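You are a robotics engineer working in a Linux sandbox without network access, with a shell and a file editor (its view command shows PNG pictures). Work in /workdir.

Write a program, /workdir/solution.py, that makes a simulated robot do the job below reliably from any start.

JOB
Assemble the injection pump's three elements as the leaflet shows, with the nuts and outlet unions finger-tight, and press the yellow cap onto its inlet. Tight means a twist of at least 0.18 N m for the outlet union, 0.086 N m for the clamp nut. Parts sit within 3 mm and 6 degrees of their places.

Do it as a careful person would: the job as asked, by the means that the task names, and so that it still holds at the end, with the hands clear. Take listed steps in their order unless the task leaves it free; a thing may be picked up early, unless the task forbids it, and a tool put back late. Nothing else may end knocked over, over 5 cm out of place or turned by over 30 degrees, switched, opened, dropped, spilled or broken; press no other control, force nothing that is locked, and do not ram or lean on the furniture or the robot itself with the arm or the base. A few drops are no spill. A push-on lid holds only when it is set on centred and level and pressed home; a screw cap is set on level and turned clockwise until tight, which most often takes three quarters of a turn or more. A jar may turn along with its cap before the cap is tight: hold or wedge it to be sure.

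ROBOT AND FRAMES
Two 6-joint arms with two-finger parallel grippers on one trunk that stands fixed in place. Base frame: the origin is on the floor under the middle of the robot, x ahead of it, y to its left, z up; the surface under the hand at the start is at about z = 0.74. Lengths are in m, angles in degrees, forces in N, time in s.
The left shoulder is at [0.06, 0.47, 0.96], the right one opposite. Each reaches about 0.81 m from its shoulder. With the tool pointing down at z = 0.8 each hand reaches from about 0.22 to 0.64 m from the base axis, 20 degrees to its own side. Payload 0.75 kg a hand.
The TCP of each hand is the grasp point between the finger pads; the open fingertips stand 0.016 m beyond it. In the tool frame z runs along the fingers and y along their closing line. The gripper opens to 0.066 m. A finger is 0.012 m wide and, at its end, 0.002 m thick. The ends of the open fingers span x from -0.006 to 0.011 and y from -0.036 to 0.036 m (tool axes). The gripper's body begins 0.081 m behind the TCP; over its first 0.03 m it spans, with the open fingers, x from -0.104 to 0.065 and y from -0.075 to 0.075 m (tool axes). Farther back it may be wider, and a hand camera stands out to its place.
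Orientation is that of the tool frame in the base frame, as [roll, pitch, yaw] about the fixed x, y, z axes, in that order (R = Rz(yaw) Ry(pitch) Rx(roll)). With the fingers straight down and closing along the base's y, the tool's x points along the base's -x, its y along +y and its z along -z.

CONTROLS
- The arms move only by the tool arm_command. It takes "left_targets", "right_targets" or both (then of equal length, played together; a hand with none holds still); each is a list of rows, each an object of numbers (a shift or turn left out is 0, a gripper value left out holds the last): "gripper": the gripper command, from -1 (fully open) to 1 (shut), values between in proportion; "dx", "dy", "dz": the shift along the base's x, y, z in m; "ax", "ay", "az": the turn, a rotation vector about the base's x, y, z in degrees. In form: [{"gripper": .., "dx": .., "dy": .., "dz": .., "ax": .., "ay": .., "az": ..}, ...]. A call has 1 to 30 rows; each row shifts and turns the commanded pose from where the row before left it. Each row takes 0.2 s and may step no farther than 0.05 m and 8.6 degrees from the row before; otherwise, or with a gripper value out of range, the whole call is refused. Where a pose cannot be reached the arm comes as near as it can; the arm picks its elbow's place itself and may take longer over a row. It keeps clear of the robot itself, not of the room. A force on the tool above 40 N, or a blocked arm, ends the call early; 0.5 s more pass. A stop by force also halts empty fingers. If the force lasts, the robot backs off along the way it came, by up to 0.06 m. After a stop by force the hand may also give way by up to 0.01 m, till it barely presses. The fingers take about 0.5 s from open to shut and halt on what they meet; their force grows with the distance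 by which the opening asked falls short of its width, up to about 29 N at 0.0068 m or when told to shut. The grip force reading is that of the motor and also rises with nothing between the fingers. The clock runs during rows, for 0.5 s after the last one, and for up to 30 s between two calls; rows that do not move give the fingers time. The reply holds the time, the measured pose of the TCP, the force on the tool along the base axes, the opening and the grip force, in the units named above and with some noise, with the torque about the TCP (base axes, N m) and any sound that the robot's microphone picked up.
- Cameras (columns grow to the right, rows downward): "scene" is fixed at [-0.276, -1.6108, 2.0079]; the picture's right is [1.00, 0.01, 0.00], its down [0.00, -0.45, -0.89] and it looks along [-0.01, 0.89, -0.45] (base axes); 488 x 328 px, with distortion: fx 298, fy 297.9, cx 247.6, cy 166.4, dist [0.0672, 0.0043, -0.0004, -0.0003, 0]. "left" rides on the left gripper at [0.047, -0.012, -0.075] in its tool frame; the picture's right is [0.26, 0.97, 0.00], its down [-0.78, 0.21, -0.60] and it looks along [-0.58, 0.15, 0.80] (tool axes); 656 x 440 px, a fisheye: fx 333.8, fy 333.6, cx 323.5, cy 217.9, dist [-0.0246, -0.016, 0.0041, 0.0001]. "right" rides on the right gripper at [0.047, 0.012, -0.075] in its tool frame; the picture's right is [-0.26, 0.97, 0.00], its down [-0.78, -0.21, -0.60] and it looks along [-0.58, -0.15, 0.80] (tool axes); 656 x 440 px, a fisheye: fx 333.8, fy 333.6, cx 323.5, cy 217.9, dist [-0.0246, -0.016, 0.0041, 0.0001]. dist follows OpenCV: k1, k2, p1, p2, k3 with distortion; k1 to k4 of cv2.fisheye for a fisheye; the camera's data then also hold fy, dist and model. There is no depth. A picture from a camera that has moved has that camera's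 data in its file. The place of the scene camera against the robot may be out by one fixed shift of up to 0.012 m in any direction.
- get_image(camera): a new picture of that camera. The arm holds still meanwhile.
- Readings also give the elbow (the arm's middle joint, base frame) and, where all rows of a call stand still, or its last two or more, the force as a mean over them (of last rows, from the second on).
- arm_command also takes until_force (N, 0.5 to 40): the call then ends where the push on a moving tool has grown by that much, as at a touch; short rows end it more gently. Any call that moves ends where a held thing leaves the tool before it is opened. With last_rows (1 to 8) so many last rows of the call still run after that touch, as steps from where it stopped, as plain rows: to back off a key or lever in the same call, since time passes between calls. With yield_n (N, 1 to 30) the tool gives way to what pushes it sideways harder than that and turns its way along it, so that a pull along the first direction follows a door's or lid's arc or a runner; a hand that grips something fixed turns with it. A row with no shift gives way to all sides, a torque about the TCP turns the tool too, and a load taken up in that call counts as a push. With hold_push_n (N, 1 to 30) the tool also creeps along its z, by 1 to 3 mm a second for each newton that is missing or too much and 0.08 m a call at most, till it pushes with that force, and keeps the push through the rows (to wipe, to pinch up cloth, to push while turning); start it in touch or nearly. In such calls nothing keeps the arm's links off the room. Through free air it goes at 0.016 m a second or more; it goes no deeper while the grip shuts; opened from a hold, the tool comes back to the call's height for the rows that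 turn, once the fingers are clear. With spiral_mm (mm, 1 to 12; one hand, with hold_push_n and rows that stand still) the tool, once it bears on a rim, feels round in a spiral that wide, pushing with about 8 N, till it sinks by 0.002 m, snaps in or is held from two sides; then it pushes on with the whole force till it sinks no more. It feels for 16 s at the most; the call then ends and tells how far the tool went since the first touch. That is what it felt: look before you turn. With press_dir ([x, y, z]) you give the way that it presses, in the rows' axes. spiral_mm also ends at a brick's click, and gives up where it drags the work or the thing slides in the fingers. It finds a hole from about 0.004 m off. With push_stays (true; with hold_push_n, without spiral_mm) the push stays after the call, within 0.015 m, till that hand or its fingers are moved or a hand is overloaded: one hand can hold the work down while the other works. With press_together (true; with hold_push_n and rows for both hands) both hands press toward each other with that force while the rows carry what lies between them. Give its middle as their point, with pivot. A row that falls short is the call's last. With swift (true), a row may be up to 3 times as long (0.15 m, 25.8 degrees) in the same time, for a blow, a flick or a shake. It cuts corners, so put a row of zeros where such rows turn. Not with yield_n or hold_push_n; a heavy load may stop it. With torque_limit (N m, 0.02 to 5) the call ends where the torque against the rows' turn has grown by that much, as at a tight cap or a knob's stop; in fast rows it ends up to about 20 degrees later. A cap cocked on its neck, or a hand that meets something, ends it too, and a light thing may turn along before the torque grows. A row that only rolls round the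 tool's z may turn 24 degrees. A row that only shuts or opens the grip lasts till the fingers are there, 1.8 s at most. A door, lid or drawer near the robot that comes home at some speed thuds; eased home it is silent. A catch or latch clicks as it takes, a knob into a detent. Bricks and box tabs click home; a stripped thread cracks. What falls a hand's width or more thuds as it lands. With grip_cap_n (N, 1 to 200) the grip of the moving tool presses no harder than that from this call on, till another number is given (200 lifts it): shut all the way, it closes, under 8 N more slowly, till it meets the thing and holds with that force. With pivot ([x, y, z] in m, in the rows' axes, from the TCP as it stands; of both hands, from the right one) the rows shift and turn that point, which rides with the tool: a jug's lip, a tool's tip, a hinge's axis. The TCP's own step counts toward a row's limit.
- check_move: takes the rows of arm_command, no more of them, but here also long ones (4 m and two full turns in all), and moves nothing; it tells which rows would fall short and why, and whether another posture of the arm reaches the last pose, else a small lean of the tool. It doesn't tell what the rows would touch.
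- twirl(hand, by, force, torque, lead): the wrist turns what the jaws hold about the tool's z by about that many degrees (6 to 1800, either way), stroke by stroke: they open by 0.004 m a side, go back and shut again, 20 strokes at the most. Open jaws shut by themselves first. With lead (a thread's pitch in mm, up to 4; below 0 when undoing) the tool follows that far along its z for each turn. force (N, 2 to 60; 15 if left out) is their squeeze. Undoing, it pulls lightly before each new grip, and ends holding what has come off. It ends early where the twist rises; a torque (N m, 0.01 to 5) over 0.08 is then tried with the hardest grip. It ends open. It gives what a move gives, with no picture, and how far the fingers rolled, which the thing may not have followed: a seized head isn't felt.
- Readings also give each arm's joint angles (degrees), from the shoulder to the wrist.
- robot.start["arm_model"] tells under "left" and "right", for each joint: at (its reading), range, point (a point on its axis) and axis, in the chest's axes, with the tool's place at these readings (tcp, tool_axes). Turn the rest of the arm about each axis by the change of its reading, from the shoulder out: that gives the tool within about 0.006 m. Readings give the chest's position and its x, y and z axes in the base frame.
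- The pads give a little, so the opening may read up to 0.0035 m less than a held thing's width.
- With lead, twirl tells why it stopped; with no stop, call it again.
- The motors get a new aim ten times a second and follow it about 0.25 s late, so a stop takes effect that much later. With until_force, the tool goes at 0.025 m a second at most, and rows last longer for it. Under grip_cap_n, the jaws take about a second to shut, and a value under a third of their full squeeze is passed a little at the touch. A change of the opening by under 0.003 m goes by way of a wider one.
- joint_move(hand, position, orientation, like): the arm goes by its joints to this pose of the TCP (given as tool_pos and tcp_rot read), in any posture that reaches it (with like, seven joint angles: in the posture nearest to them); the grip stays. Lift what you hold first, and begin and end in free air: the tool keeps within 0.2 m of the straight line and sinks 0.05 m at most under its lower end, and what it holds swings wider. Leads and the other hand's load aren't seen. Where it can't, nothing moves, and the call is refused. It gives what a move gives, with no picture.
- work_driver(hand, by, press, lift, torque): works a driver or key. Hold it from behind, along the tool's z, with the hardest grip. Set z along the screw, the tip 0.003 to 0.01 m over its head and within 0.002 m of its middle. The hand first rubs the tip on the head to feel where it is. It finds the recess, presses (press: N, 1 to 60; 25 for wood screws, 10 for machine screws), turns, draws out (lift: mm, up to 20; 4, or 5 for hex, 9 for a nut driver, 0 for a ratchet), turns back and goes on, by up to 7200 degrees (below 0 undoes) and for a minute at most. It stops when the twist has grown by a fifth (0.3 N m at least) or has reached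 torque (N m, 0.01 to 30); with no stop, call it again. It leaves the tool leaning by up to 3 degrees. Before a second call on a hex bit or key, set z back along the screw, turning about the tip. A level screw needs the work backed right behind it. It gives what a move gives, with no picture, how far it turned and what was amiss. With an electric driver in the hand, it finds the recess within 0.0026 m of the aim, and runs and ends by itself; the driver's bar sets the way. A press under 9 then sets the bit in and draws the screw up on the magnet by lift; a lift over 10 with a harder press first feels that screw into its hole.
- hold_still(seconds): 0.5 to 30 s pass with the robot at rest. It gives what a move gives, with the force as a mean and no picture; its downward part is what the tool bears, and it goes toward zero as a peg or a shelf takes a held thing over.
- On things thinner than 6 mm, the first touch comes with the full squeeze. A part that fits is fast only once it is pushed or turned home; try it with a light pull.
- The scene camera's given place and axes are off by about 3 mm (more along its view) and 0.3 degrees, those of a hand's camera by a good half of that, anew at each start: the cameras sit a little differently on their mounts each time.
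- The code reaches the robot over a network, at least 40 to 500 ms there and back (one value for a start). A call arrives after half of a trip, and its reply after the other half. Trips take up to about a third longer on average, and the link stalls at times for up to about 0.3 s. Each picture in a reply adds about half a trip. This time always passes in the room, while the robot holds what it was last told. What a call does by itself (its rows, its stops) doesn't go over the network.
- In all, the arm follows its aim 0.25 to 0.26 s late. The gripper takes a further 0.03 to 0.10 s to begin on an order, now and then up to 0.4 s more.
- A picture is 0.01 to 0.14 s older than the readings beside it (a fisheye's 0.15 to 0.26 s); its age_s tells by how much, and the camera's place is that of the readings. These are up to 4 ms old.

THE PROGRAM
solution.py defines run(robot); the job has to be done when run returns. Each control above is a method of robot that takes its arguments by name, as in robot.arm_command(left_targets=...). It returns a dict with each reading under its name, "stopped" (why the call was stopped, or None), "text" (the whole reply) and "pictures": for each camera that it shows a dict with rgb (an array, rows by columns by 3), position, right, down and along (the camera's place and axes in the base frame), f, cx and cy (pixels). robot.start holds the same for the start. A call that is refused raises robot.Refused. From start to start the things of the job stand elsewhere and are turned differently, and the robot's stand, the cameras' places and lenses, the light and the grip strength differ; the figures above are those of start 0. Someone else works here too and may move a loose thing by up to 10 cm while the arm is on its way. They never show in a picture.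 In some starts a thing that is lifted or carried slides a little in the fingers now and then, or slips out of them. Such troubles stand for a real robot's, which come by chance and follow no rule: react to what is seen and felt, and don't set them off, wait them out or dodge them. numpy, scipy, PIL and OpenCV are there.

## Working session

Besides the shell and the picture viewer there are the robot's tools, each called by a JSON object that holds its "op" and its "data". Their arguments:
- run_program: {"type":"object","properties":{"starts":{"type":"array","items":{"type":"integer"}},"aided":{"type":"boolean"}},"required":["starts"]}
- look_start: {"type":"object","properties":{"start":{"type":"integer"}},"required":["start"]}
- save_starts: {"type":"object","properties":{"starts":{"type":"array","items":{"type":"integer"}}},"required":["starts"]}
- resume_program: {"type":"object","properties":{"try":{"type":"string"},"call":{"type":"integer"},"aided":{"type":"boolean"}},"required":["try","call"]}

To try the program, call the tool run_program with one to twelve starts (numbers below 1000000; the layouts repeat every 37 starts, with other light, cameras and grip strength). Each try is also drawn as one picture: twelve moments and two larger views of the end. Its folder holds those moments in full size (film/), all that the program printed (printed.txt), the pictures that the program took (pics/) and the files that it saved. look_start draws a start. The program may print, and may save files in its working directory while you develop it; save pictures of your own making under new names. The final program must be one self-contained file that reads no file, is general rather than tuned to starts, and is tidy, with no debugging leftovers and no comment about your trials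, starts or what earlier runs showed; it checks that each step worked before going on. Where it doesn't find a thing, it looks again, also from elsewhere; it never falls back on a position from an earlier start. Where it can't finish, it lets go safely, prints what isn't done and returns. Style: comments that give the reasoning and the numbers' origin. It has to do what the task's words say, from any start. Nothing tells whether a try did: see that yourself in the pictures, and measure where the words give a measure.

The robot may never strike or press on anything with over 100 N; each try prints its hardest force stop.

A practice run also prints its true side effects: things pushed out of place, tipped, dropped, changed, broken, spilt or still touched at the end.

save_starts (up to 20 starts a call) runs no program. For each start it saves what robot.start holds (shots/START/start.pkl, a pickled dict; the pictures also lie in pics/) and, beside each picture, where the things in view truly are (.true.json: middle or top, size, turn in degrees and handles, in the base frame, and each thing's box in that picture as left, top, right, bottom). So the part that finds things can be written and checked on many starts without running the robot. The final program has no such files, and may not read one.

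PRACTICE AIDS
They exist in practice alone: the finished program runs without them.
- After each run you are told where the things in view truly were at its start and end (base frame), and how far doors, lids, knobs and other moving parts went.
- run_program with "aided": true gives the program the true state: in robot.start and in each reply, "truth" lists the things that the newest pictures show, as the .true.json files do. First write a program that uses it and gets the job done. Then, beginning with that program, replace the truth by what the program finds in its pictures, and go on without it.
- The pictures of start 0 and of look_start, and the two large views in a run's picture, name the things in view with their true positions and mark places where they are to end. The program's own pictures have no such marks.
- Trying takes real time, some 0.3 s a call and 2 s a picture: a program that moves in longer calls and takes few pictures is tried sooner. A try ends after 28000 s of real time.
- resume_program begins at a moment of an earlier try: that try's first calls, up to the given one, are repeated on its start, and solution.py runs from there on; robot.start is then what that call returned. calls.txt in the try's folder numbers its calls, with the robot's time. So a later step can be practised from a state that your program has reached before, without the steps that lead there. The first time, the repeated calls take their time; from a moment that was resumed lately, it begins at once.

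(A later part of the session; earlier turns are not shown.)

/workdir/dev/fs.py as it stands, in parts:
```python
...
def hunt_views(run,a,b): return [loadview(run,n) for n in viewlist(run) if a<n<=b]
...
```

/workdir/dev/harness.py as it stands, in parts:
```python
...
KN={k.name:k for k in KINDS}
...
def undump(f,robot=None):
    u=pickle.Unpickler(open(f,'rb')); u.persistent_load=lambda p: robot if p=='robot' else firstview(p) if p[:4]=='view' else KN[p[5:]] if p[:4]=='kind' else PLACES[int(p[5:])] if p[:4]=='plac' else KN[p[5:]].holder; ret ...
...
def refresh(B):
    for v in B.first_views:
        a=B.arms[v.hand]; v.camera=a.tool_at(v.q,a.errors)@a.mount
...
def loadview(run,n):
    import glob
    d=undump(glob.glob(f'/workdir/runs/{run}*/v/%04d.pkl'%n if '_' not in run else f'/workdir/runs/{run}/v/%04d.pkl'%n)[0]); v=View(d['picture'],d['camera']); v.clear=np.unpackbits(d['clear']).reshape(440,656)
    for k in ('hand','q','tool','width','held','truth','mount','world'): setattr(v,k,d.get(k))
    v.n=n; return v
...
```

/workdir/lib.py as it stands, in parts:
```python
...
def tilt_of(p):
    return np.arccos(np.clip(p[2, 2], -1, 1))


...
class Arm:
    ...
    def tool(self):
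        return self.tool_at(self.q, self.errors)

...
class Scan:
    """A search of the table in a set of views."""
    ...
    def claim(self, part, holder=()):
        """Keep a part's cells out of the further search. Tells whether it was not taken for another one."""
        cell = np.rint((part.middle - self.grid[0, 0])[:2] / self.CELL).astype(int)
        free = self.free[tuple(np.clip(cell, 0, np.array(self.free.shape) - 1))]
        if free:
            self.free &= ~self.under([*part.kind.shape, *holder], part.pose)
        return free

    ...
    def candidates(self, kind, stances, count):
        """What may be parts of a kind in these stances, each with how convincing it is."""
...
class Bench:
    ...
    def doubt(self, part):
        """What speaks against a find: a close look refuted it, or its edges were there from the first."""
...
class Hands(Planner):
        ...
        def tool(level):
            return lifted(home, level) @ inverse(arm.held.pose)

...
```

```bash
cd /workdir && cat > dev/t93.py <<'E'
# detection of fallen parts in round 046
import sys; sys.path[:0]=['/workdir','/workdir/dev']
from fs import *
import glob
def load(run):
    n0,B=undump(f'/workdir/runs/{run}/ck_dropped.pkl',None); refresh(B); n1=int([l for l in open(f'/workdir/runs/{run}/notes.txt') if 'ck hunted' in l][0].split()[0])
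    return B,hunt_views(run,n0,n1),pickle.load(open(f'/workdir/runs/{run}/fallen.pkl','rb'))
def coarse(B,V,F,i,cnt):
    name,p,t,ns=F[i]; K=KN[name]; focus=np.array([0.5,np.sign(p[1])*0.24])
    vs=sorted(V,key=lambda v:np.linalg.norm(v.tool[:2,3]-focus+[0.04,0]))[:cnt]
    S=Scan(vs,B.pump)
    for q in B.loose: S.claim(q)
    for j,f in enumerate(F):
        if j!=i: S.free&=(np.linalg.norm(S.grid[...,:2]-f[1][:2],axis=-1)>0.022)|(np.linalg.norm(S.grid[...,:2]-p[:2],axis=-1)<0.008)
    C=sorted([(r-B.doubt(q),q) for r,q,_ in S.candidates(K,K.stances,1)],key=lambda c:-c[0])
    good=[(k,r) for k,(r,q) in enumerate(C) if np.linalg.norm(q.middle-p)<0.013]; bad=[r for r,q in C if np.linalg.norm(q.middle-p)>0.02]
    return '%s/%.2f'%('#%d %.2f'%good[0] if good else '-------',bad[0] if bad else 0)
def close(B,run,F,i):
    name,p,t,ns=F[i]; K=KN[name]; vs=[loadview(run,n) for n in ns]
    if not vs: return ''
    S=Scan(vs,B.pump,p[:2]-0.025,p[:2]+0.025)
    C=sorted([(r-B.doubt(q),r,q) for r,q,_ in S.candidates(K,K.stances,1)],key=lambda c:-c[0])
    return ' | '.join('%.2f(%.2f) d%.1f t%.0f'%(r,r0,np.linalg.norm(q.middle-p)*1000,tilt_of(q.pose)/DEG) for r,r0,q in C[:3])
if __name__=='__main__':
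  for run in sorted(glob.glob('/workdir/runs/046_*'))[int(sys.argv[1])::2]:
    run=os.path.basename(run); B,V,F=load(run)
    for i,(name,p,t,ns) in enumerate(F):
        print(name[-6:],run[-2:],i,'t%3d'%t['tilt'],*[coarse(B,V,F,i,c) for c in (4,12) if 'c' in sys.argv[2]],' close:',close(B,run,F,i) if 'n' in sys.argv[2] else '',flush=True)
E
export OMP_NUM_THREADS=1 OPENBLAS_NUM_THREADS=1; python3 dev/t93.py 0 cn > /tmp/a.txt 2>&1 & python3 dev/t93.py 1 cn > /tmp/b.txt 2>&1; wait; sort /tmp/a.txt /tmp/b.txt
```

```text
 valve 57 5 t 79 -------/0.39 -------/0.39  close: 0.55(0.55) d1.5 t80
 valve 57 7 t 79 #0 0.65/0.39 -------/0.39  close: 
 valve 58 4 t 79 -------/0.33 #0 0.75/0.40  close: 0.65(0.65) d1.7 t79
 valve 58 6 t 79 #0 0.74/0.33 #0 0.68/0.40  close: 0.52(0.52) d1.3 t81
 valve 59 4 t 79 #0 0.70/0.35 -------/0.39  close: 0.62(0.62) d0.3 t81
 valve 59 6 t 89 #0 0.63/0.35 #0 0.58/0.39  close: 0.55(0.55) d2.4 t85
 valve 60 3 t 79 -------/0.39 -------/0.43  close: 
 valve 60 4 t 79 #0 0.54/0.39 #0 0.54/0.43  close: 0.50(0.50) d1.2 t81
 valve 61 4 t 79 #0 0.64/0.43 #0 0.72/0.47  close: 0.60(0.60) d1.7 t78
 valve 61 6 t 79 -------/0.43 -------/0.47  close: 0.61(0.61) d1.0 t79
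 valve 62 4 t 80 #0 0.50/0.31 #0 0.69/0.35  close: 0.86(0.86) d31.4 t0 | 0.78(0.79) d0.9 t79 | 0.37(0.48) d14.1 t82
 valve 62 5 t 79 #0 0.68/0.31 -------/0.35  close: 
 valve 63 4 t 79 #0 0.78/0.45 #0 0.73/0.41  close: 0.58(0.58) d2.2 t79
 valve 63 5 t 79 #0 0.56/0.45 -------/0.41  close: 
 valve 65 4 t 79 #0 0.65/0.37 #0 0.66/0.40  close: 0.51(0.51) d0.8 t80
 valve 65 5 t 89 -------/0.37 -------/0.40  close: 
e seat 57 4 t102 #0 0.71/0.53 #0 0.71/0.34  close: 0.81(0.81) d1.4 t103
e seat 58 3 t180 #0 0.87/0.27 #0 0.88/0.32  close: 0.58(0.68) d0.8 t178
e seat 58 5 t  0 #0 0.96/0.27 #0 1.02/0.32  close: 1.12(1.12) d0.6 t0
e seat 59 7 t101 -------/0.53 #0 0.63/0.54  close: 0.71(0.71) d2.6 t100
e seat 60 5 t102 #0 0.51/0.51 -------/0.00  close: 0.53(0.53) d1.4 t99
e seat 60 6 t180 #0 0.71/0.51 #0 0.71/0.00  close: 
e seat 61 5 t  0 -------/0.56 #0 0.94/0.47  close: 
e seat 62 3 t  0 #0 0.92/0.54 #0 0.98/0.37  close: 1.12(1.12) d0.8 t0
e seat 62 6 t  0 #0 1.00/0.54 #0 1.05/0.37  close: 1.13(1.13) d1.0 t0 | 0.40(0.50) d2.7 t178
e seat 63 6 t  0 #0 1.01/0.41 #0 0.90/0.00  close: 0.92(0.92) d1.8 t0
e seat 65 6 t102 #3 0.41/0.50 -------/-0.06  close: 0.68(0.68) d0.8 t105
mp nut 57 0 t  0 #0 0.72/0.53 #0 0.72/0.36  close: 0.69(0.79) d6.0 t176 | 0.65(0.65) d5.8 t0
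mp nut 57 1 t180 #0 0.87/0.53 #0 0.79/0.36  close: 0.71(0.81) d3.3 t177
mp nut 58 0 t  0 #0 0.69/0.54 #0 0.76/0.53  close: 0.97(0.97) d0.8 t0 | 0.49(0.59) d3.4 t177
mp nut 59 0 t  0 #0 0.92/0.59 #0 1.04/0.42  close: 0.78(0.80) d1.9 t0 | 0.54(0.64) d2.4 t178
mp nut 59 3 t180 #0 1.05/0.59 #0 1.08/0.42  close: 0.77(0.87) d1.2 t177
mp nut 60 1 t  0 #0 0.60/0.59 #0 0.74/0.32  close: 0.79(0.79) d3.0 t0
mp nut 61 0 t  0 #0 0.74/0.58 #0 0.71/0.44  close: 0.76(0.76) d1.8 t0 | 0.45(0.55) d3.6 t175
mp nut 61 1 t 95 #4 0.49/0.58 -------/0.44  close: 
mp nut 62 0 t180 #0 0.72/0.55 #0 1.07/0.41  close: 0.95(1.05) d0.8 t177
mp nut 63 0 t  0 #0 0.74/0.54 #0 0.89/0.36  close: 0.78(0.78) d1.5 t0 | 0.49(0.59) d4.3 t175
mp nut 63 1 t  0 #0 0.63/0.54 #0 0.77/0.36  close: 0.86(0.86) d2.2 t0 | 0.56(0.66) d3.6 t178
mp nut 65 0 t  0 #0 0.89/0.53 #0 0.98/0.44  close: 0.98(0.98) d2.3 t0 | 0.56(0.66) d2.8 t178
mp nut 65 1 t106 #0 0.53/0.53 #0 0.52/0.44  close: 0.70(0.70) d3.9 t106
spring 57 2 t  0 #0 0.97/0.30 #0 0.92/0.00  close: 0.98(0.98) d2.8 t0 | 0.79(0.79) d3.6 t0
spring 57 3 t180 #0 1.02/0.30 #0 1.03/0.00  close: 1.02(1.02) d2.6 t0 | 0.96(0.96) d2.7 t0
spring 58 1 t 90 #0 1.01/0.34 #0 1.04/0.00  close: 0.99(0.99) d1.3 t90 | 0.54(0.54) d4.8 t0
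spring 58 2 t180 #0 1.10/0.34 #0 1.12/0.00  close: 1.09(1.09) d1.3 t0 | 0.70(0.70) d2.6 t0 | 0.52(0.52) d4.2 t91
spring 59 1 t  0 #0 1.06/0.29 #0 1.04/0.20  close: 0.87(0.87) d2.0 t0 | 0.83(0.83) d33.7 t87 | 0.59(0.59) d3.9 t0
spring 59 2 t 90 #0 0.98/0.54 #0 0.98/0.20  close: 0.89(0.89) d2.1 t90 | 0.75(0.75) d33.2 t0 | 0.59(0.59) d0.7 t0
spring 60 0 t 90 #0 0.94/0.10 #0 0.91/0.00  close: 0.87(0.87) d3.7 t89 | 0.49(0.49) d3.7 t0
spring 60 2 t 90 #0 0.85/0.10 #0 0.90/0.00  close: 0.91(0.91) d2.5 t89
spring 61 2 t  0 #0 0.77/0.60 #0 0.79/0.38  close: 0.74(0.74) d1.4 t0 | 0.57(0.57) d2.3 t0
spring 61 3 t 90 #0 0.90/0.60 #0 0.95/0.38  close: 0.85(0.85) d1.2 t90
spring 62 1 t 90 #0 0.93/0.41 #0 1.04/0.00  close: 0.83(0.83) d1.1 t92 | 0.50(0.50) d2.5 t0
spring 62 2 t180 #0 0.89/0.41 #0 0.97/0.00  close: 1.04(1.04) d0.5 t0 | 0.58(0.58) d6.4 t0
spring 63 2 t  0 #0 0.94/0.45 #0 0.89/0.30  close: 0.81(0.81) d3.3 t0 | 0.78(0.78) d2.2 t0
spring 63 3 t 90 #0 1.01/0.45 #0 0.96/0.30  close: 1.02(1.02) d1.6 t88 | 0.48(0.48) d2.7 t0
spring 65 2 t  0 #0 1.02/0.39 #0 1.04/0.36  close: 0.95(1.04) d1.0 t0 | 0.52(0.68) d7.8 t0 | 0.35(0.49) d13.3 t89
spring 65 3 t  0 #0 1.15/0.35 #0 1.16/0.36  close: 1.01(1.01) d1.5 t0 | 0.55(0.75) d6.8 t0 | 0.46(0.52) d12.3 t90
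st cap 57 6 t 90 #0 0.84/0.47 #0 0.98/0.38  close: 0.89(0.89) d2.5 t92
st cap 59 5 t  0 #0 1.11/0.44 #0 1.05/0.43  close: 0.91(0.91) d1.7 t0 | 0.81(0.91) d1.4 t180
st cap 61 7 t  0 #0 1.25/0.50 #0 1.25/0.39  close: 1.04(1.04) d1.5 t0 | 0.93(1.03) d1.9 t179
st cap 63 7 t  0 #0 1.11/0.40 #0 1.15/0.38  close: 0.88(0.88) d1.8 t0
st cap 65 7 t180 #0 1.00/0.40 #0 0.99/0.35  close: 
```

```bash
cd /workdir && ls && wc -l src/* && cat solution.py && cat src/42_search.py
```

```text
__pycache__
build.py
dev
final.py
lib.py
mont.py
old
onefile.py
pics
runs
shots
solution.py
src
start0
tab.py
   177 src/10_kin.py
   160 src/20_shape.py
    82 src/22_view.py
   109 src/24_fit.py
   132 src/26_models.py
   205 src/30_arm.py
    84 src/40_calib.py
   219 src/42_search.py
   246 src/50_bench.py
   186 src/55_plan.py
   255 src/60_handle.py
   242 src/70_job.py
  2097 total
import sys; sys.path[:0]=['/workdir','/workdir/dev']
from collect import *
def run(robot):
    collect(robot)
# ---------------------------------------------------------------- finding the parts

WAYS = 8        # edge directions told apart


def edge_maps(view):
    """Per edge direction, how clearly (in per cent) such an edge runs through or next to each pixel."""
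    dx, dy = (cv2.Sobel(view.smooth, -1, *order, scale=1 / 8) for order in ((1, 0), (0, 1)))
    xx, xy, yy = (dx * dx).mean(2), (dx * dy).mean(2), (dy * dy).mean(2)
    maps = []
    for angle in np.arange(WAYS) * np.pi / WAYS:
        across = xx * np.sin(angle) ** 2 - xy * np.sin(2 * angle) + yy * np.cos(angle) ** 2
        maps.append(cv2.GaussianBlur(np.float32((across / (xx + yy + 3.0 ** 2)) ** 3), (0, 0), 0.7))
    # Clutter answers in all directions at once, which must not count.
    return np.int8(np.rint(100 * (np.array(maps) - np.mean(maps, 0))))


def edge_evidence(view, maps, pixels, runs):
    """Summed answer of the edge maps at these edge points, and how many of them are in sight."""
    column, row = np.moveaxis(np.clip(np.rint(pixels).astype(int), 0, np.array(maps.shape[:0:-1]) - 1), -1, 0)
    way = np.rint(np.arctan2(runs[..., 1], runs[..., 0]) * WAYS / np.pi).astype(int) % WAYS
    shown = view.clear[row, column]
    return np.array([(maps[way, row, column] * shown).sum(-1) / 100, shown.sum(-1)]) / pixels.shape[-2]


@functools.lru_cache(None)
def outline(kind, laid_out, slope):
    """Edges of a part taken as round, about its middle, seen from this slope to its end faces."""
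    middle, way = kind.height / 2 * UP, rot_y(-slope)[:, 0]
    points, tangents = visible_edges(kind.sign + kind.holder * laid_out, middle + 0.25 * way, 3 * MM)
    return points - middle, tangents, (points - middle) @ way


def round_evidence(view, maps, kind, laid_out, middles, axis):
    """Evidence for a part with its middle at each of these points and its axis this way."""
    back = view.camera[:3, 3] - middles
    distance, toward = np.linalg.norm(back, axis=1), back - np.outer(back @ axis, axis)
    toward /= np.linalg.norm(toward, axis=1)[:, None] + 1e-9
    anchors = view.project(middles)
    scale = np.stack([view.project(middles + MM * way) - anchors
                      for way in (toward, np.cross(axis, toward), axis)], 1) / MM
    slopes = np.rint(np.arcsin(back @ axis / distance) / (8 * DEG)) * 8 * DEG
    evidence = np.zeros((2, len(middles)))
    for slope in np.unique(slopes):
        chosen = slopes == slope
        points, tangents, nearer = outline(kind, laid_out, slope)
        offsets = points @ scale[chosen] / (1 - nearer / distance[chosen, None])[..., None]
        evidence[:, chosen] = edge_evidence(view, maps, anchors[chosen, None] + offsets, tangents @ scale[chosen])
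    return evidence


class Part:
    def __init__(self, kind, placed):
        self.kind, self.pose = kind, placed

    @property
    def middle(self):
        return apply(self.pose, self.kind.height / 2 * UP)

    @property
    def stands(self):
        return tilt_of(self.pose) < 10 * DEG

    def prior(self):
        """What is known of its pose when it has just been spotted."""
        if self.stands:
            return firm([3 * MM, 3 * MM, 1 * MM], 0.2 * DEG, 6 * DEG)
        return about(firm([3 * MM, 3 * MM, 1.5 * MM], 4 * DEG, 6 * DEG), np.eye(3), self.middle - self.pose[:3, 3])


class Scan:
    """A search of the table in a set of views."""

    CELL = 2.5 * MM

    def __init__(self, views, pump, low=(0.26, -0.58), high=(0.78, 0.58)):
        self.views, self.maps = views, {view: edge_maps(view) for view in views}
        self.busy = {view: cv2.blur(np.uint8(maps.max(0)), (17, 17)) for view, maps in self.maps.items()}
        axes = [np.arange(a, b, self.CELL) for a, b in zip(low, high)]
        self.grid = np.stack(np.meshgrid(*axes, [TABLE], indexing='ij'), -1)[:, :, 0]
        self.others = [(PUMP_BODY, pump)]
        # A part may also have fallen onto the pump's base plate.
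        self.grid[self.under(PUMP_BODY[:1], pump, 0), 2] += PUMP_BODY[0].high - PUMP_BODY[0].low
        self.free = ~self.under(PUMP_BODY[1:], pump)

    def under(self, prisms, placed, margin=5 * MM):
        """The cells that a body stands on or over."""
        cells = np.zeros(self.grid.shape[:2], bool)
        for prism in prisms:
            level = apply(placed, [*prism.at, (prism.low + prism.high) / 2]) * UP
            cells |= prism.distance(apply(inverse(placed), self.grid * (1 - UP) + level)) < margin
        return cells

    def claim(self, part, holder=()):
        """Keep a part's cells out of the further search. Tells whether it was not taken for another one."""
        cell = np.rint((part.middle - self.grid[0, 0])[:2] / self.CELL).astype(int)
        free = self.free[tuple(np.clip(cell, 0, np.array(self.free.shape) - 1))]
        if free:
            self.free &= ~self.under([*part.kind.shape, *holder], part.pose)
        return free

    def sight(self, middles):
        """Per view, the weight of its say on each point, and whether it shows anything but table there."""
        weights, busy = np.zeros((2, len(self.views), len(middles)), np.float32)
        for k, view in enumerate(self.views):
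            eye = view.camera[:3, 3]
            distance = np.linalg.norm(middles - eye, axis=1)
            near = np.flatnonzero(distance < 0.4)
            pixels = view.project(middles[near])
            weights[k, near] = view.shows(pixels) * (0.25 / distance[near]) ** 2
            busy[k, near] = view.sample(self.busy[view], pixels) > 6
            near = np.flatnonzero(busy[k] * weights[k])
            for prisms, placed in self.others:
                weights[k, near] *= ~hidden_by(prisms, placed, middles[near], eye)
        return weights, busy

    def guesses(self, kind, stance, count):
        """The poses in this stance that look most like the part, over all views, each with its score."""
        laid_out, part = stance is kind.stances[0], Part(kind, stance)
        middles = self.grid[self.free] + part.middle * UP
        weights, busy = self.sight(middles)
        likely = np.flatnonzero((weights * busy).sum(0) > 0.5 * weights.sum(0))
        # On its side, turns that move its ends by a cell each.
        yaws = np.arange(0, 2 * np.pi, min(2 * self.CELL / kind.height, 15 * DEG)) if abs(stance[2, 2]) < 0.9 else [0]
        total = np.zeros((len(yaws), 2, len(likely)))
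        for view, weight, shows in zip(self.views, weights[:, likely], busy[:, likely]):
            total[:, 1] += weight * (1 - shows)
            chosen = np.flatnonzero(weight * shows)
            for row, yaw in zip(total, yaws):
                row[:, chosen] += weight[chosen] * round_evidence(view, self.maps[view], kind, laid_out,
                                                                  middles[likely[chosen]], rot_z(yaw) @ stance[:3, 2])
        scores = total[:, 0] / (total[:, 1] + 0.5)
        score, cells = np.zeros(self.free.shape), tuple(np.argwhere(self.free)[likely].T)
        score[cells] = scores.max(0)
        peaks = np.flatnonzero(((score == cv2.dilate(score, np.ones((7, 7)))) & (score > 0.07))[cells])
        peaks = sorted(peaks, key=lambda peak: -scores[:, peak].max())[:count]
        return [(scores[:, peak].max(), pose(middles[likely[peak]], rot_z(yaws[scores[:, peak].argmax()]))
                 @ pose(-part.middle) @ stance) for peak in peaks]

    def best_turn(self, views, kind, shape, placed):
        """The pose turned about the part's own axis so that it suits the edges in the views best."""
        def evidence(turned):
            total = np.zeros(2)
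            for view in views:
                _, pixels, normals = edge_rows(view, shape, turned)
                if len(pixels):
                    total += edge_evidence(view, self.maps[view], pixels, normals[:, ::-1] * [1, -1]) * len(pixels)
            return total[0] / (total[1] + 20)

        turns = np.arange(0, max(kind.period, DEG), max(2.5 * MM / kind.radius, 2 * DEG))
        return max((placed @ spun(angle) for angle in turns), key=evidence)

    def candidates(self, kind, stances, count):
        """What may be parts of a kind in these stances, each with how convincing it is."""
        for stance in stances:
            laid_out = stance is kind.stances[0]
            shape = kind.shape + kind.holder * laid_out
            for score, placed in self.guesses(kind, stance, count + 5 * len(stances)):
                part = Part(kind, placed)
                views = nearest(self.views, part.middle)
                off = off_colour(views, part)
                if off < 0.25:
                    fit = Fit(views, shape, self.best_turn(views[:2], kind, shape, placed), part.prior(),
                              self.others, reaches=(4, 3, 2))
                    if kind is PLATE:
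                        # The hole that was spotted may be any of the three, and one end may lie on something.
                        fit = best_fit(views, shape, around(fit.pose, 50 * MM * fit.pose[None, :3, 1]),
                                       part.prior() if laid_out else firm(3 * MM, 4 * DEG), self.others)
                    if fit.sure(0.38, 15):
                        yield fit.match + score - off, Part(kind, fit.pose), laid_out


def measure(view, kind, starts, prior, others=()):
    """The fit of a part in a picture from close up, from one of these poses."""
    if kind is not SPRING:
        return best_fit([view], kind.shape, starts, prior, others)
    # Any coil of a spring would pass for its end. So the whole wire is first laid on thin dark lines.
    middle = Part(kind, starts[0]).middle
    back = view.camera[:3, 3] - middle
    size = int(3.5 * MM * view.focal[0] / np.linalg.norm(back)) | 1
    dark = cv2.morphologyEx(np.log(view.smooth.mean(2) + 20), cv2.MORPH_BLACKHAT,
                            cv2.getStructuringElement(cv2.MORPH_ELLIPSE, (size, size)))
    side = unit(np.cross(view.camera[:3, 1], back))
    shifts = np.mgrid[-7:7.1:0.5, -7:7.1:0.5].reshape(2, -1).T * MM @ [side, np.cross(unit(back), side)]
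    wires = view.project([apply(starts[0] @ spun(k * 30 * DEG), COILS.corners) for k in range(12)])
    moves = view.project(middle + shifts) - view.project(middle)
    scores = view.sample(dark / (dark + 0.7), wires + moves[:, None, None]).mean(2)
    shift, k = np.unravel_index(scores.argmax(), scores.shape)
    fit = Fit([view], [COILS], pose(shifts[shift]) @ starts[0] @ spun(k * 30 * DEG), prior, others, reaches=(2, 2, 2))
    fit.pose = fit.pose @ spun(-yaw_of(inverse(starts[0]) @ fit.pose))      # where the wire ends does not matter
    fit.match = np.sqrt(2 * scores.max())       # a spring scores 0.15 to 0.55, an empty place 0.12 at most
    return fit


def nearest(views, point):
    """The three views that show a point from closest."""
    return sorted((view for view in views if view.shows(view.project(point[None]))[0]),
                  key=lambda view: np.linalg.norm(view.camera[:3, 3] - point))[:3]


def tint(views, part):
    """Warmth (red against blue) and brightness of a part, as logarithms relative to the table."""
    kind = part.kind
    ring = along_ring((0, 0), 0.33 * kind.width, 0, 1)[0]
    points = apply(part.pose, np.vstack([ring + share * kind.height * UP for share in (0.6, 0.85)]))
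    colours = [np.zeros((0, 3))]
    for view in views:
        pixels = view.project(points)
        colours.append(np.log((view.sample(view.smooth, pixels)[view.shows(pixels)] + 8) / (view.table_colour() + 8)))
    red, green, blue = np.vstack(colours).T
    return (np.percentile(red - blue, 100 if kind is CAP else 50), np.median(green)) if len(red) else (np.nan, np.nan)


def off_colour(views, part):
    """How far a part's tint lies outside what is usual for its kind. Shadow and glare can do that."""
    values = tint(views, part)
    return np.abs(values - np.clip(values, *part.kind.look.T)).sum()
```

```bash
cd /workdir && cat src/50_bench.py
```

```text
# ---------------------------------------------------------------- the bench: what stands where, and ways between

def room(points, bodies, enough, floor=TABLE):
    """Per set of points (last axes: points, xyz), the distance to the table or the nearest body, up to enough."""
    flat = points.reshape(-1, 3)
    least = np.minimum(points[..., 2] - floor, enough).ravel()
    low, high = flat.min(0), flat.max(0)
    for prisms, placed in bodies:
        axis = placed[:3, 2]
        for prism in prisms:
            if isinstance(prism, Mark):
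                continue
            middle = apply(placed, [*prism.at, (prism.low + prism.high) / 2])
            reach = (prism.high - prism.low) / 2 * np.abs(axis) + prism.extent * np.sqrt(1.0001 - axis ** 2) + enough
            if np.all((low - reach < middle) & (middle < high + reach)):
                near = np.flatnonzero(flat[:, 2] < middle[2] + reach[2])
                near = near[np.all(np.abs(flat[near] - middle) < reach, axis=1)]
                least[near] = np.minimum(least[near], prism.distance(apply(inverse(placed), flat[near])))
    return least.reshape(points.shape[:-1]).min(-1)


def comfortable(q, slack=0):
    """Whether a posture keeps off the joint stops, the straight elbow and the straight wrist."""
    return q is not None and bool(np.all((q + slack > np.radians([-160, -95, 33, -165, 12, -165]))
                                         & (q - slack < np.radians([160, 67, 170, 165, 120, 165]))))


def bulges(arm, midway):
    """Joint angles to add halfway along a swing, from the lowest arc to the highest.

    A held part goes round things on the robot's side rather than over them, so that it would not fall far."""
    inward = -rot_z(bearing(arm.hand, forward(arm.hand, midway)[:3, 3]))[:, 0]
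    tuck = np.r_[0, np.linalg.lstsq(jacobian(arm.hand, midway)[:3, 1:3], inward, rcond=None)[0], 0, 0, 0]
    ways = [0] + [way for way in np.array([50, 100, 150]) * MM if arm.held and comfortable(midway + way * tuck)]
    return [way * tuck - rise * DEG * np.eye(6)[1] for rise in (0, 2, 4, 7, 10, 15, 21, 28) for way in ways]


def facing(target, heading, lean, roll, distance):
    """A tool pose from which the camera sees the target just below the fingertips."""
    axes = leaning(heading, lean) @ rot_z(roll)
    return pose(target - axes @ (distance * rot_y(-18 * DEG)[:, 2] + [0.047, 0, -0.075]), axes)


class Bench:
    """What the robot knows of the table, and moves that keep clear of it all."""

    def __init__(self, robot):
        self.arms = {hand: Arm(robot, hand) for hand in HANDS}
        self.calibration = Calibration(self.arms.values())
        self.loose = []
        self.layout = []                # the parts as they were laid out, which tells where their holders are
        self.first_views = []           # the table as it was before the work
        self.unfound = {}               # what the last hunt left missing
        self.refuted = []               # parts that a search gave, but that a close look did not find
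        self.misses = []                # grips that failed: arm and tool pose
        self.built = {}                 # per place on the pump, the part there with its pose in the pump's frame
        self.assembly = PUMP            # the pump with these, as one shape
        self.focus = np.array([0.5, 0, TABLE])      # where the work last was, and a search begins

    @property
    def pump(self):
        return self.calibration.pump

    def record(self, place, part):
        """Note the part at a place, or None. Only those that fit snugly give edges to go by."""
        self.built = {where: what for where, what in {**self.built, place: part}.items() if what}
        self.assembly = PUMP + [prism.moved(each.pose, plain=each.kind not in (BARREL, SEAT))
                                for each in self.built.values() for prism in each.kind.shape]

    def bodies(self, *but):
        """Shape and pose of all that can be in the way, but for these loose parts."""
        return ([(TRUNK, np.eye(4))] + ([] if self.pump is None else [(self.assembly, self.pump)])
                + [(part.kind.holder, part.pose) for part in self.layout]
                + [(part.kind.shape, part.pose) for part in self.loose if part not in but])

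    def room_along(self, arm, tools, opening):
        points = gripper_points(round(opening, 3))
        if arm.held:
            points = np.vstack([points, apply(arm.held.pose, arm.held.kind.points)])
        return room(np.array([apply(tool, points) for tool in tools]), self.bodies(), 30 * MM)

    def use(self, hand):
        """The arm of this hand, once the other one is out of its way."""
        self.park(self.other(self.arms[hand]))
        return self.arms[hand]

    def other(self, arm):
        return self.arms[HANDS[arm.hand == 'left']]

    def park(self, arm):
        if not arm.parked:
            self.travel(arm, pose(SHOULDER[arm.hand] * [0, 0.9, 0] + [0.28, 0, TABLE + 0.29], leaning(0, 0)))
            arm.parked = True

    def travel(self, arm, tool, opening=None):
        """Swing to a pose by the joints, in as low an arc as clears everything."""
        goal, start, arcs = arm.path_for([tool])[0], arm.q, []
        for bulge in bulges(arm, (start + goal) / 2):
            sweep = np.abs(goal - start).max() + 2 * np.abs(bulge).max()
            share = eased(int(sweep / ((4.5 if arm.held else 6) * DEG)) + 4)[:, None]
            across = share ** 2 * (3 - 2 * share) if bulge.any() else share
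            path = start + across * (goal - start) + np.sin(np.pi * share) * bulge
            tools = [arm.tool_at(q, arm.errors) for q in np.vstack([start, path])]
            free = self.room_along(arm, tools, max(arm.width, opening or 0))
            places = np.array([each[:3, 3] for each in tools])
            # 25 mm of room for the arm's lag, except near the ends, where it moves slowly.
            needed = np.minimum.reduce([free[end] - 2 * MM + 0.2 * np.linalg.norm(places - places[end], axis=1)
                                        for end in (0, -1)])
            arcs.append(((free - np.minimum(needed, 25 * MM)).min(), path))
            if arcs[-1][0] >= 0:
                break
        spare, path = max(arcs, key=lambda arc: arc[0])
        higher = lifted(arm.tool, 50 * MM)
        if spare < 0 and higher[2, 3] < TABLE + 0.2 and comfortable(arm.joints_for(higher)):
            arm.glide(higher)
            return self.travel(arm, tool, opening)
        note('travel short of room', spare / MM) if spare < 0 else None
        note('carried', np.array([apply(arm.tool_at(q, arm.errors), arm.held.pose[:3, 3]) for q in path[np.linspace(0, len(path) - 1, 7).astype(int)]]).T.ravel() / MM) if arm.held else None
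        arm.opening, arm.trim = arm.opening if opening is None else opening, np.zeros(6)
        arm.follow(path)

    def survey_poses(self, hand, shifted=False):
        """Views from 0.2 m over the arm's side of the table: high enough for the tallest thing."""
        side = -MIRROR[hand]
        spots = [(0.38, 0.22, 0), (0.38, 0.39, 0), (0.48, 0.39, 5), (0.58, 0.39, 12), (0.58, 0.22, 15), (0.48, 0.21, 5)]
        if shifted:
            spots = [(0.33, 0.08, 0), (0.33, 0.3, 0), (0.42, 0.49, 0), (0.56, 0.48, 10), (0.62, 0.31, 20), (0.52, 0.3, 5)]
        return [pose([x, side * y, TABLE + 0.21], leaning(0, lean * DEG)) for x, y, lean in spots]

    def pictures(self, arm, tools):
        views = []
        for tool in tools:
            self.travel(arm, tool, FULL_OPENING)
            views.append(arm.look())
        return views

    def close_views(self, spot):
        """Pictures of a spot from up to three sides, each from as near as the things round it allow."""
        def possible(tool):
            return comfortable(arm.joints_for(tool)) and self.room_along(arm, [tool], FULL_OPENING) > 20 * MM

        arm = self.use('left' if spot[1] > 0 else 'right')
        sides = [[facing(spot, bearing(arm.hand, spot) + swing * DEG, lean * DEG, 0, distance)
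                  for distance in (0.16, 0.19, 0.22) for lean in range(abs(swing) // 3, 50, 15)] for swing in (-45, 0, 45)]
        return self.pictures(arm, [tool for tools in sides for tool in itertools.islice(filter(possible, tools), 1)])

    def sight_pump(self, arm, view):
        """Calibrate on one more picture of the bare pump."""
        view.camera = arm.tool_at(view.q, arm.errors) @ arm.mount
        fit = spot_pump(view, self.pump)
        if fit:
            self.calibration.add(arm, view, fit)
            self.calibration.solve(afresh=True)
        return bool(fit)

    def calibrate(self, hand):
        """Survey one side of the table and calibrate that arm on the pump. Gives the survey's views."""
        arm, side = self.use(hand), -MIRROR[hand]
        views = self.pictures(arm, self.survey_poses(hand))
        if not arm.measure_mount(views):
            views += self.pictures(arm, self.survey_poses(hand, shifted=True))
            arm.measure_mount(views)
        views += self.pictures(arm, [pose([0.38, 0.07 * side, TABLE + 0.23], leaning(0, 0))])
        for x, y, heading in ((0.47, 0.1, -15), (0.4, 0.05, -30), (0.5, 0.25, -10), (0.45, -0.02, -45)):
            if self.pump is None:
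                tool = pose([x, y * side, TABLE + 0.28], leaning(heading * side * DEG, 27 * DEG))
                self.sight_pump(arm, self.pictures(arm, [tool])[0])
        if self.pump is None:
            raise Trouble('the pump was not found')
        # Widely different wrist postures tell the joints' offsets apart.
        middle, missed, seen = self.pump[:3, 3], [], 0
        for swing, lean, roll in ((0, 35, -35), (28, 44, 0), (-18, 46, -10), (-25, 38, 30), (15, 38, 30), (10, 42, -20)):
            tool = facing(middle, bearing(hand, middle) + side * swing * DEG, lean * DEG, side * roll * DEG, 0.215)
            if seen < 4 and comfortable(arm.joints_for(tool)):
                missed += self.pictures(arm, [tool])
                # A picture that gave nothing may do so now that the camera's pose is known better.
                left = [view for view in missed[::-1] if not self.sight_pump(arm, view)]
                seen, missed = seen + len(missed) - len(left), left
        if seen < 3:
            raise Trouble('the %s arm could not be calibrated on the pump' % hand)
        return views

    def survey(self):
        views = {hand: self.calibrate(hand) for hand in HANDS}
        for hand, arm in self.arms.items():
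            for view in views[hand]:
                view.camera = arm.tool_at(view.q, arm.errors) @ arm.mount
        self.search(views['left'] + views['right'], 0)
        self.hunt()
        self.first_views = views['left'] + views['right']

    def missing(self):
        """Per kind, how many parts are unaccounted for."""
        known = [*self.loose, *self.built.values(), *(arm.held for arm in self.arms.values() if arm.held)]
        counts = {kind: kind.count - sum(part.kind is kind for part in known) for kind in KINDS}
        return {kind: count for kind, count in counts.items() if count > 0}

    def doubt(self, part):
        """What speaks against a find: a close look refuted it, or its edges were there from the first."""
        def among(parts):
            return sum(old.kind is part.kind and np.linalg.norm(old.middle - part.middle) < 8 * MM for old in parts)

        views = [] if among(self.layout) else nearest(self.first_views, part.middle)
        before = Fit(views, part.kind.shape, part.pose, part.prior(), [(PUMP_BODY, self.pump)], reaches=(3, 2)).match
        # Some parts look much the same either way up, and far more often they are upright.
        return 0.15 * among(self.refuted) + max(before - 0.2, 0) + 0.1 * (tilt_of(part.pose) > 135 * DEG)

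    def gone(self, part, views):
        """Whether the views show that a part has left its spot. In place it matches by 0.5 or more."""
        near = [view for view in nearest(views, part.middle) if np.linalg.norm(view.camera[:3, 3] - part.middle) < 0.4]
        fit = Fit(near, part.kind.shape, part.pose, part.prior(), self.bodies(part), reaches=(4, 3, 2))
        return fit.count >= 30 and fit.match < 0.4

    def search(self, views, least):
        """Take note of the missing parts that these views show at least so convincingly.

        At first all are as they were laid out; later they may have fallen."""
        scan = Scan(views, self.pump)
        # What falls may knock others aside.
        self.loose = [part for part in self.loose if not self.gone(part, views)]
        for part in self.loose:
            scan.claim(part)
        for kind, count in self.missing().items():
            found = [(rating - self.doubt(part), part, laid_out) for rating, part, laid_out
                     in scan.candidates(kind, kind.stances if self.first_views else kind.stances[:1], count)]
            for rating, part, laid_out in sorted(found, key=lambda entry: -entry[0]):
                note('  candidate', kind.name, rating, self.doubt(part), part.middle / MM, tilt_of(part.pose) / DEG, Truth(views, kind, part.pose, self)) if least else None
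                if rating > least and kind in self.missing() and scan.claim(part, kind.holder * laid_out):
                    note('found', kind.name, rating, part.middle / MM) if least else None
                    self.loose.append(part)
                    self.layout += [Part(kind, part.pose)] * (not self.first_views)

    def hunt(self):
        """Look for what is missing in ever more pictures, beginning where the work last was.

        Until the whole table has been seen, only a clear find counts."""
        posts = [(hand, tool) for hand in HANDS for tool in self.survey_poses(hand) + self.survey_poses(hand, True)]
        posts.sort(key=lambda post: np.linalg.norm(post[1][:2, 3] - self.focus[:2] + [0.04, 0]))
        views = []
        for batch, least in ((posts[:4], 0.6), (posts[4:12], 0.55), (posts[12:], 0.42)):
            if self.missing():
                for hand, tool in sorted(batch, key=lambda post: post[0]):
                    views += self.pictures(self.use(hand), [tool])
                self.search(views, least)
        self.unfound = self.missing()
```

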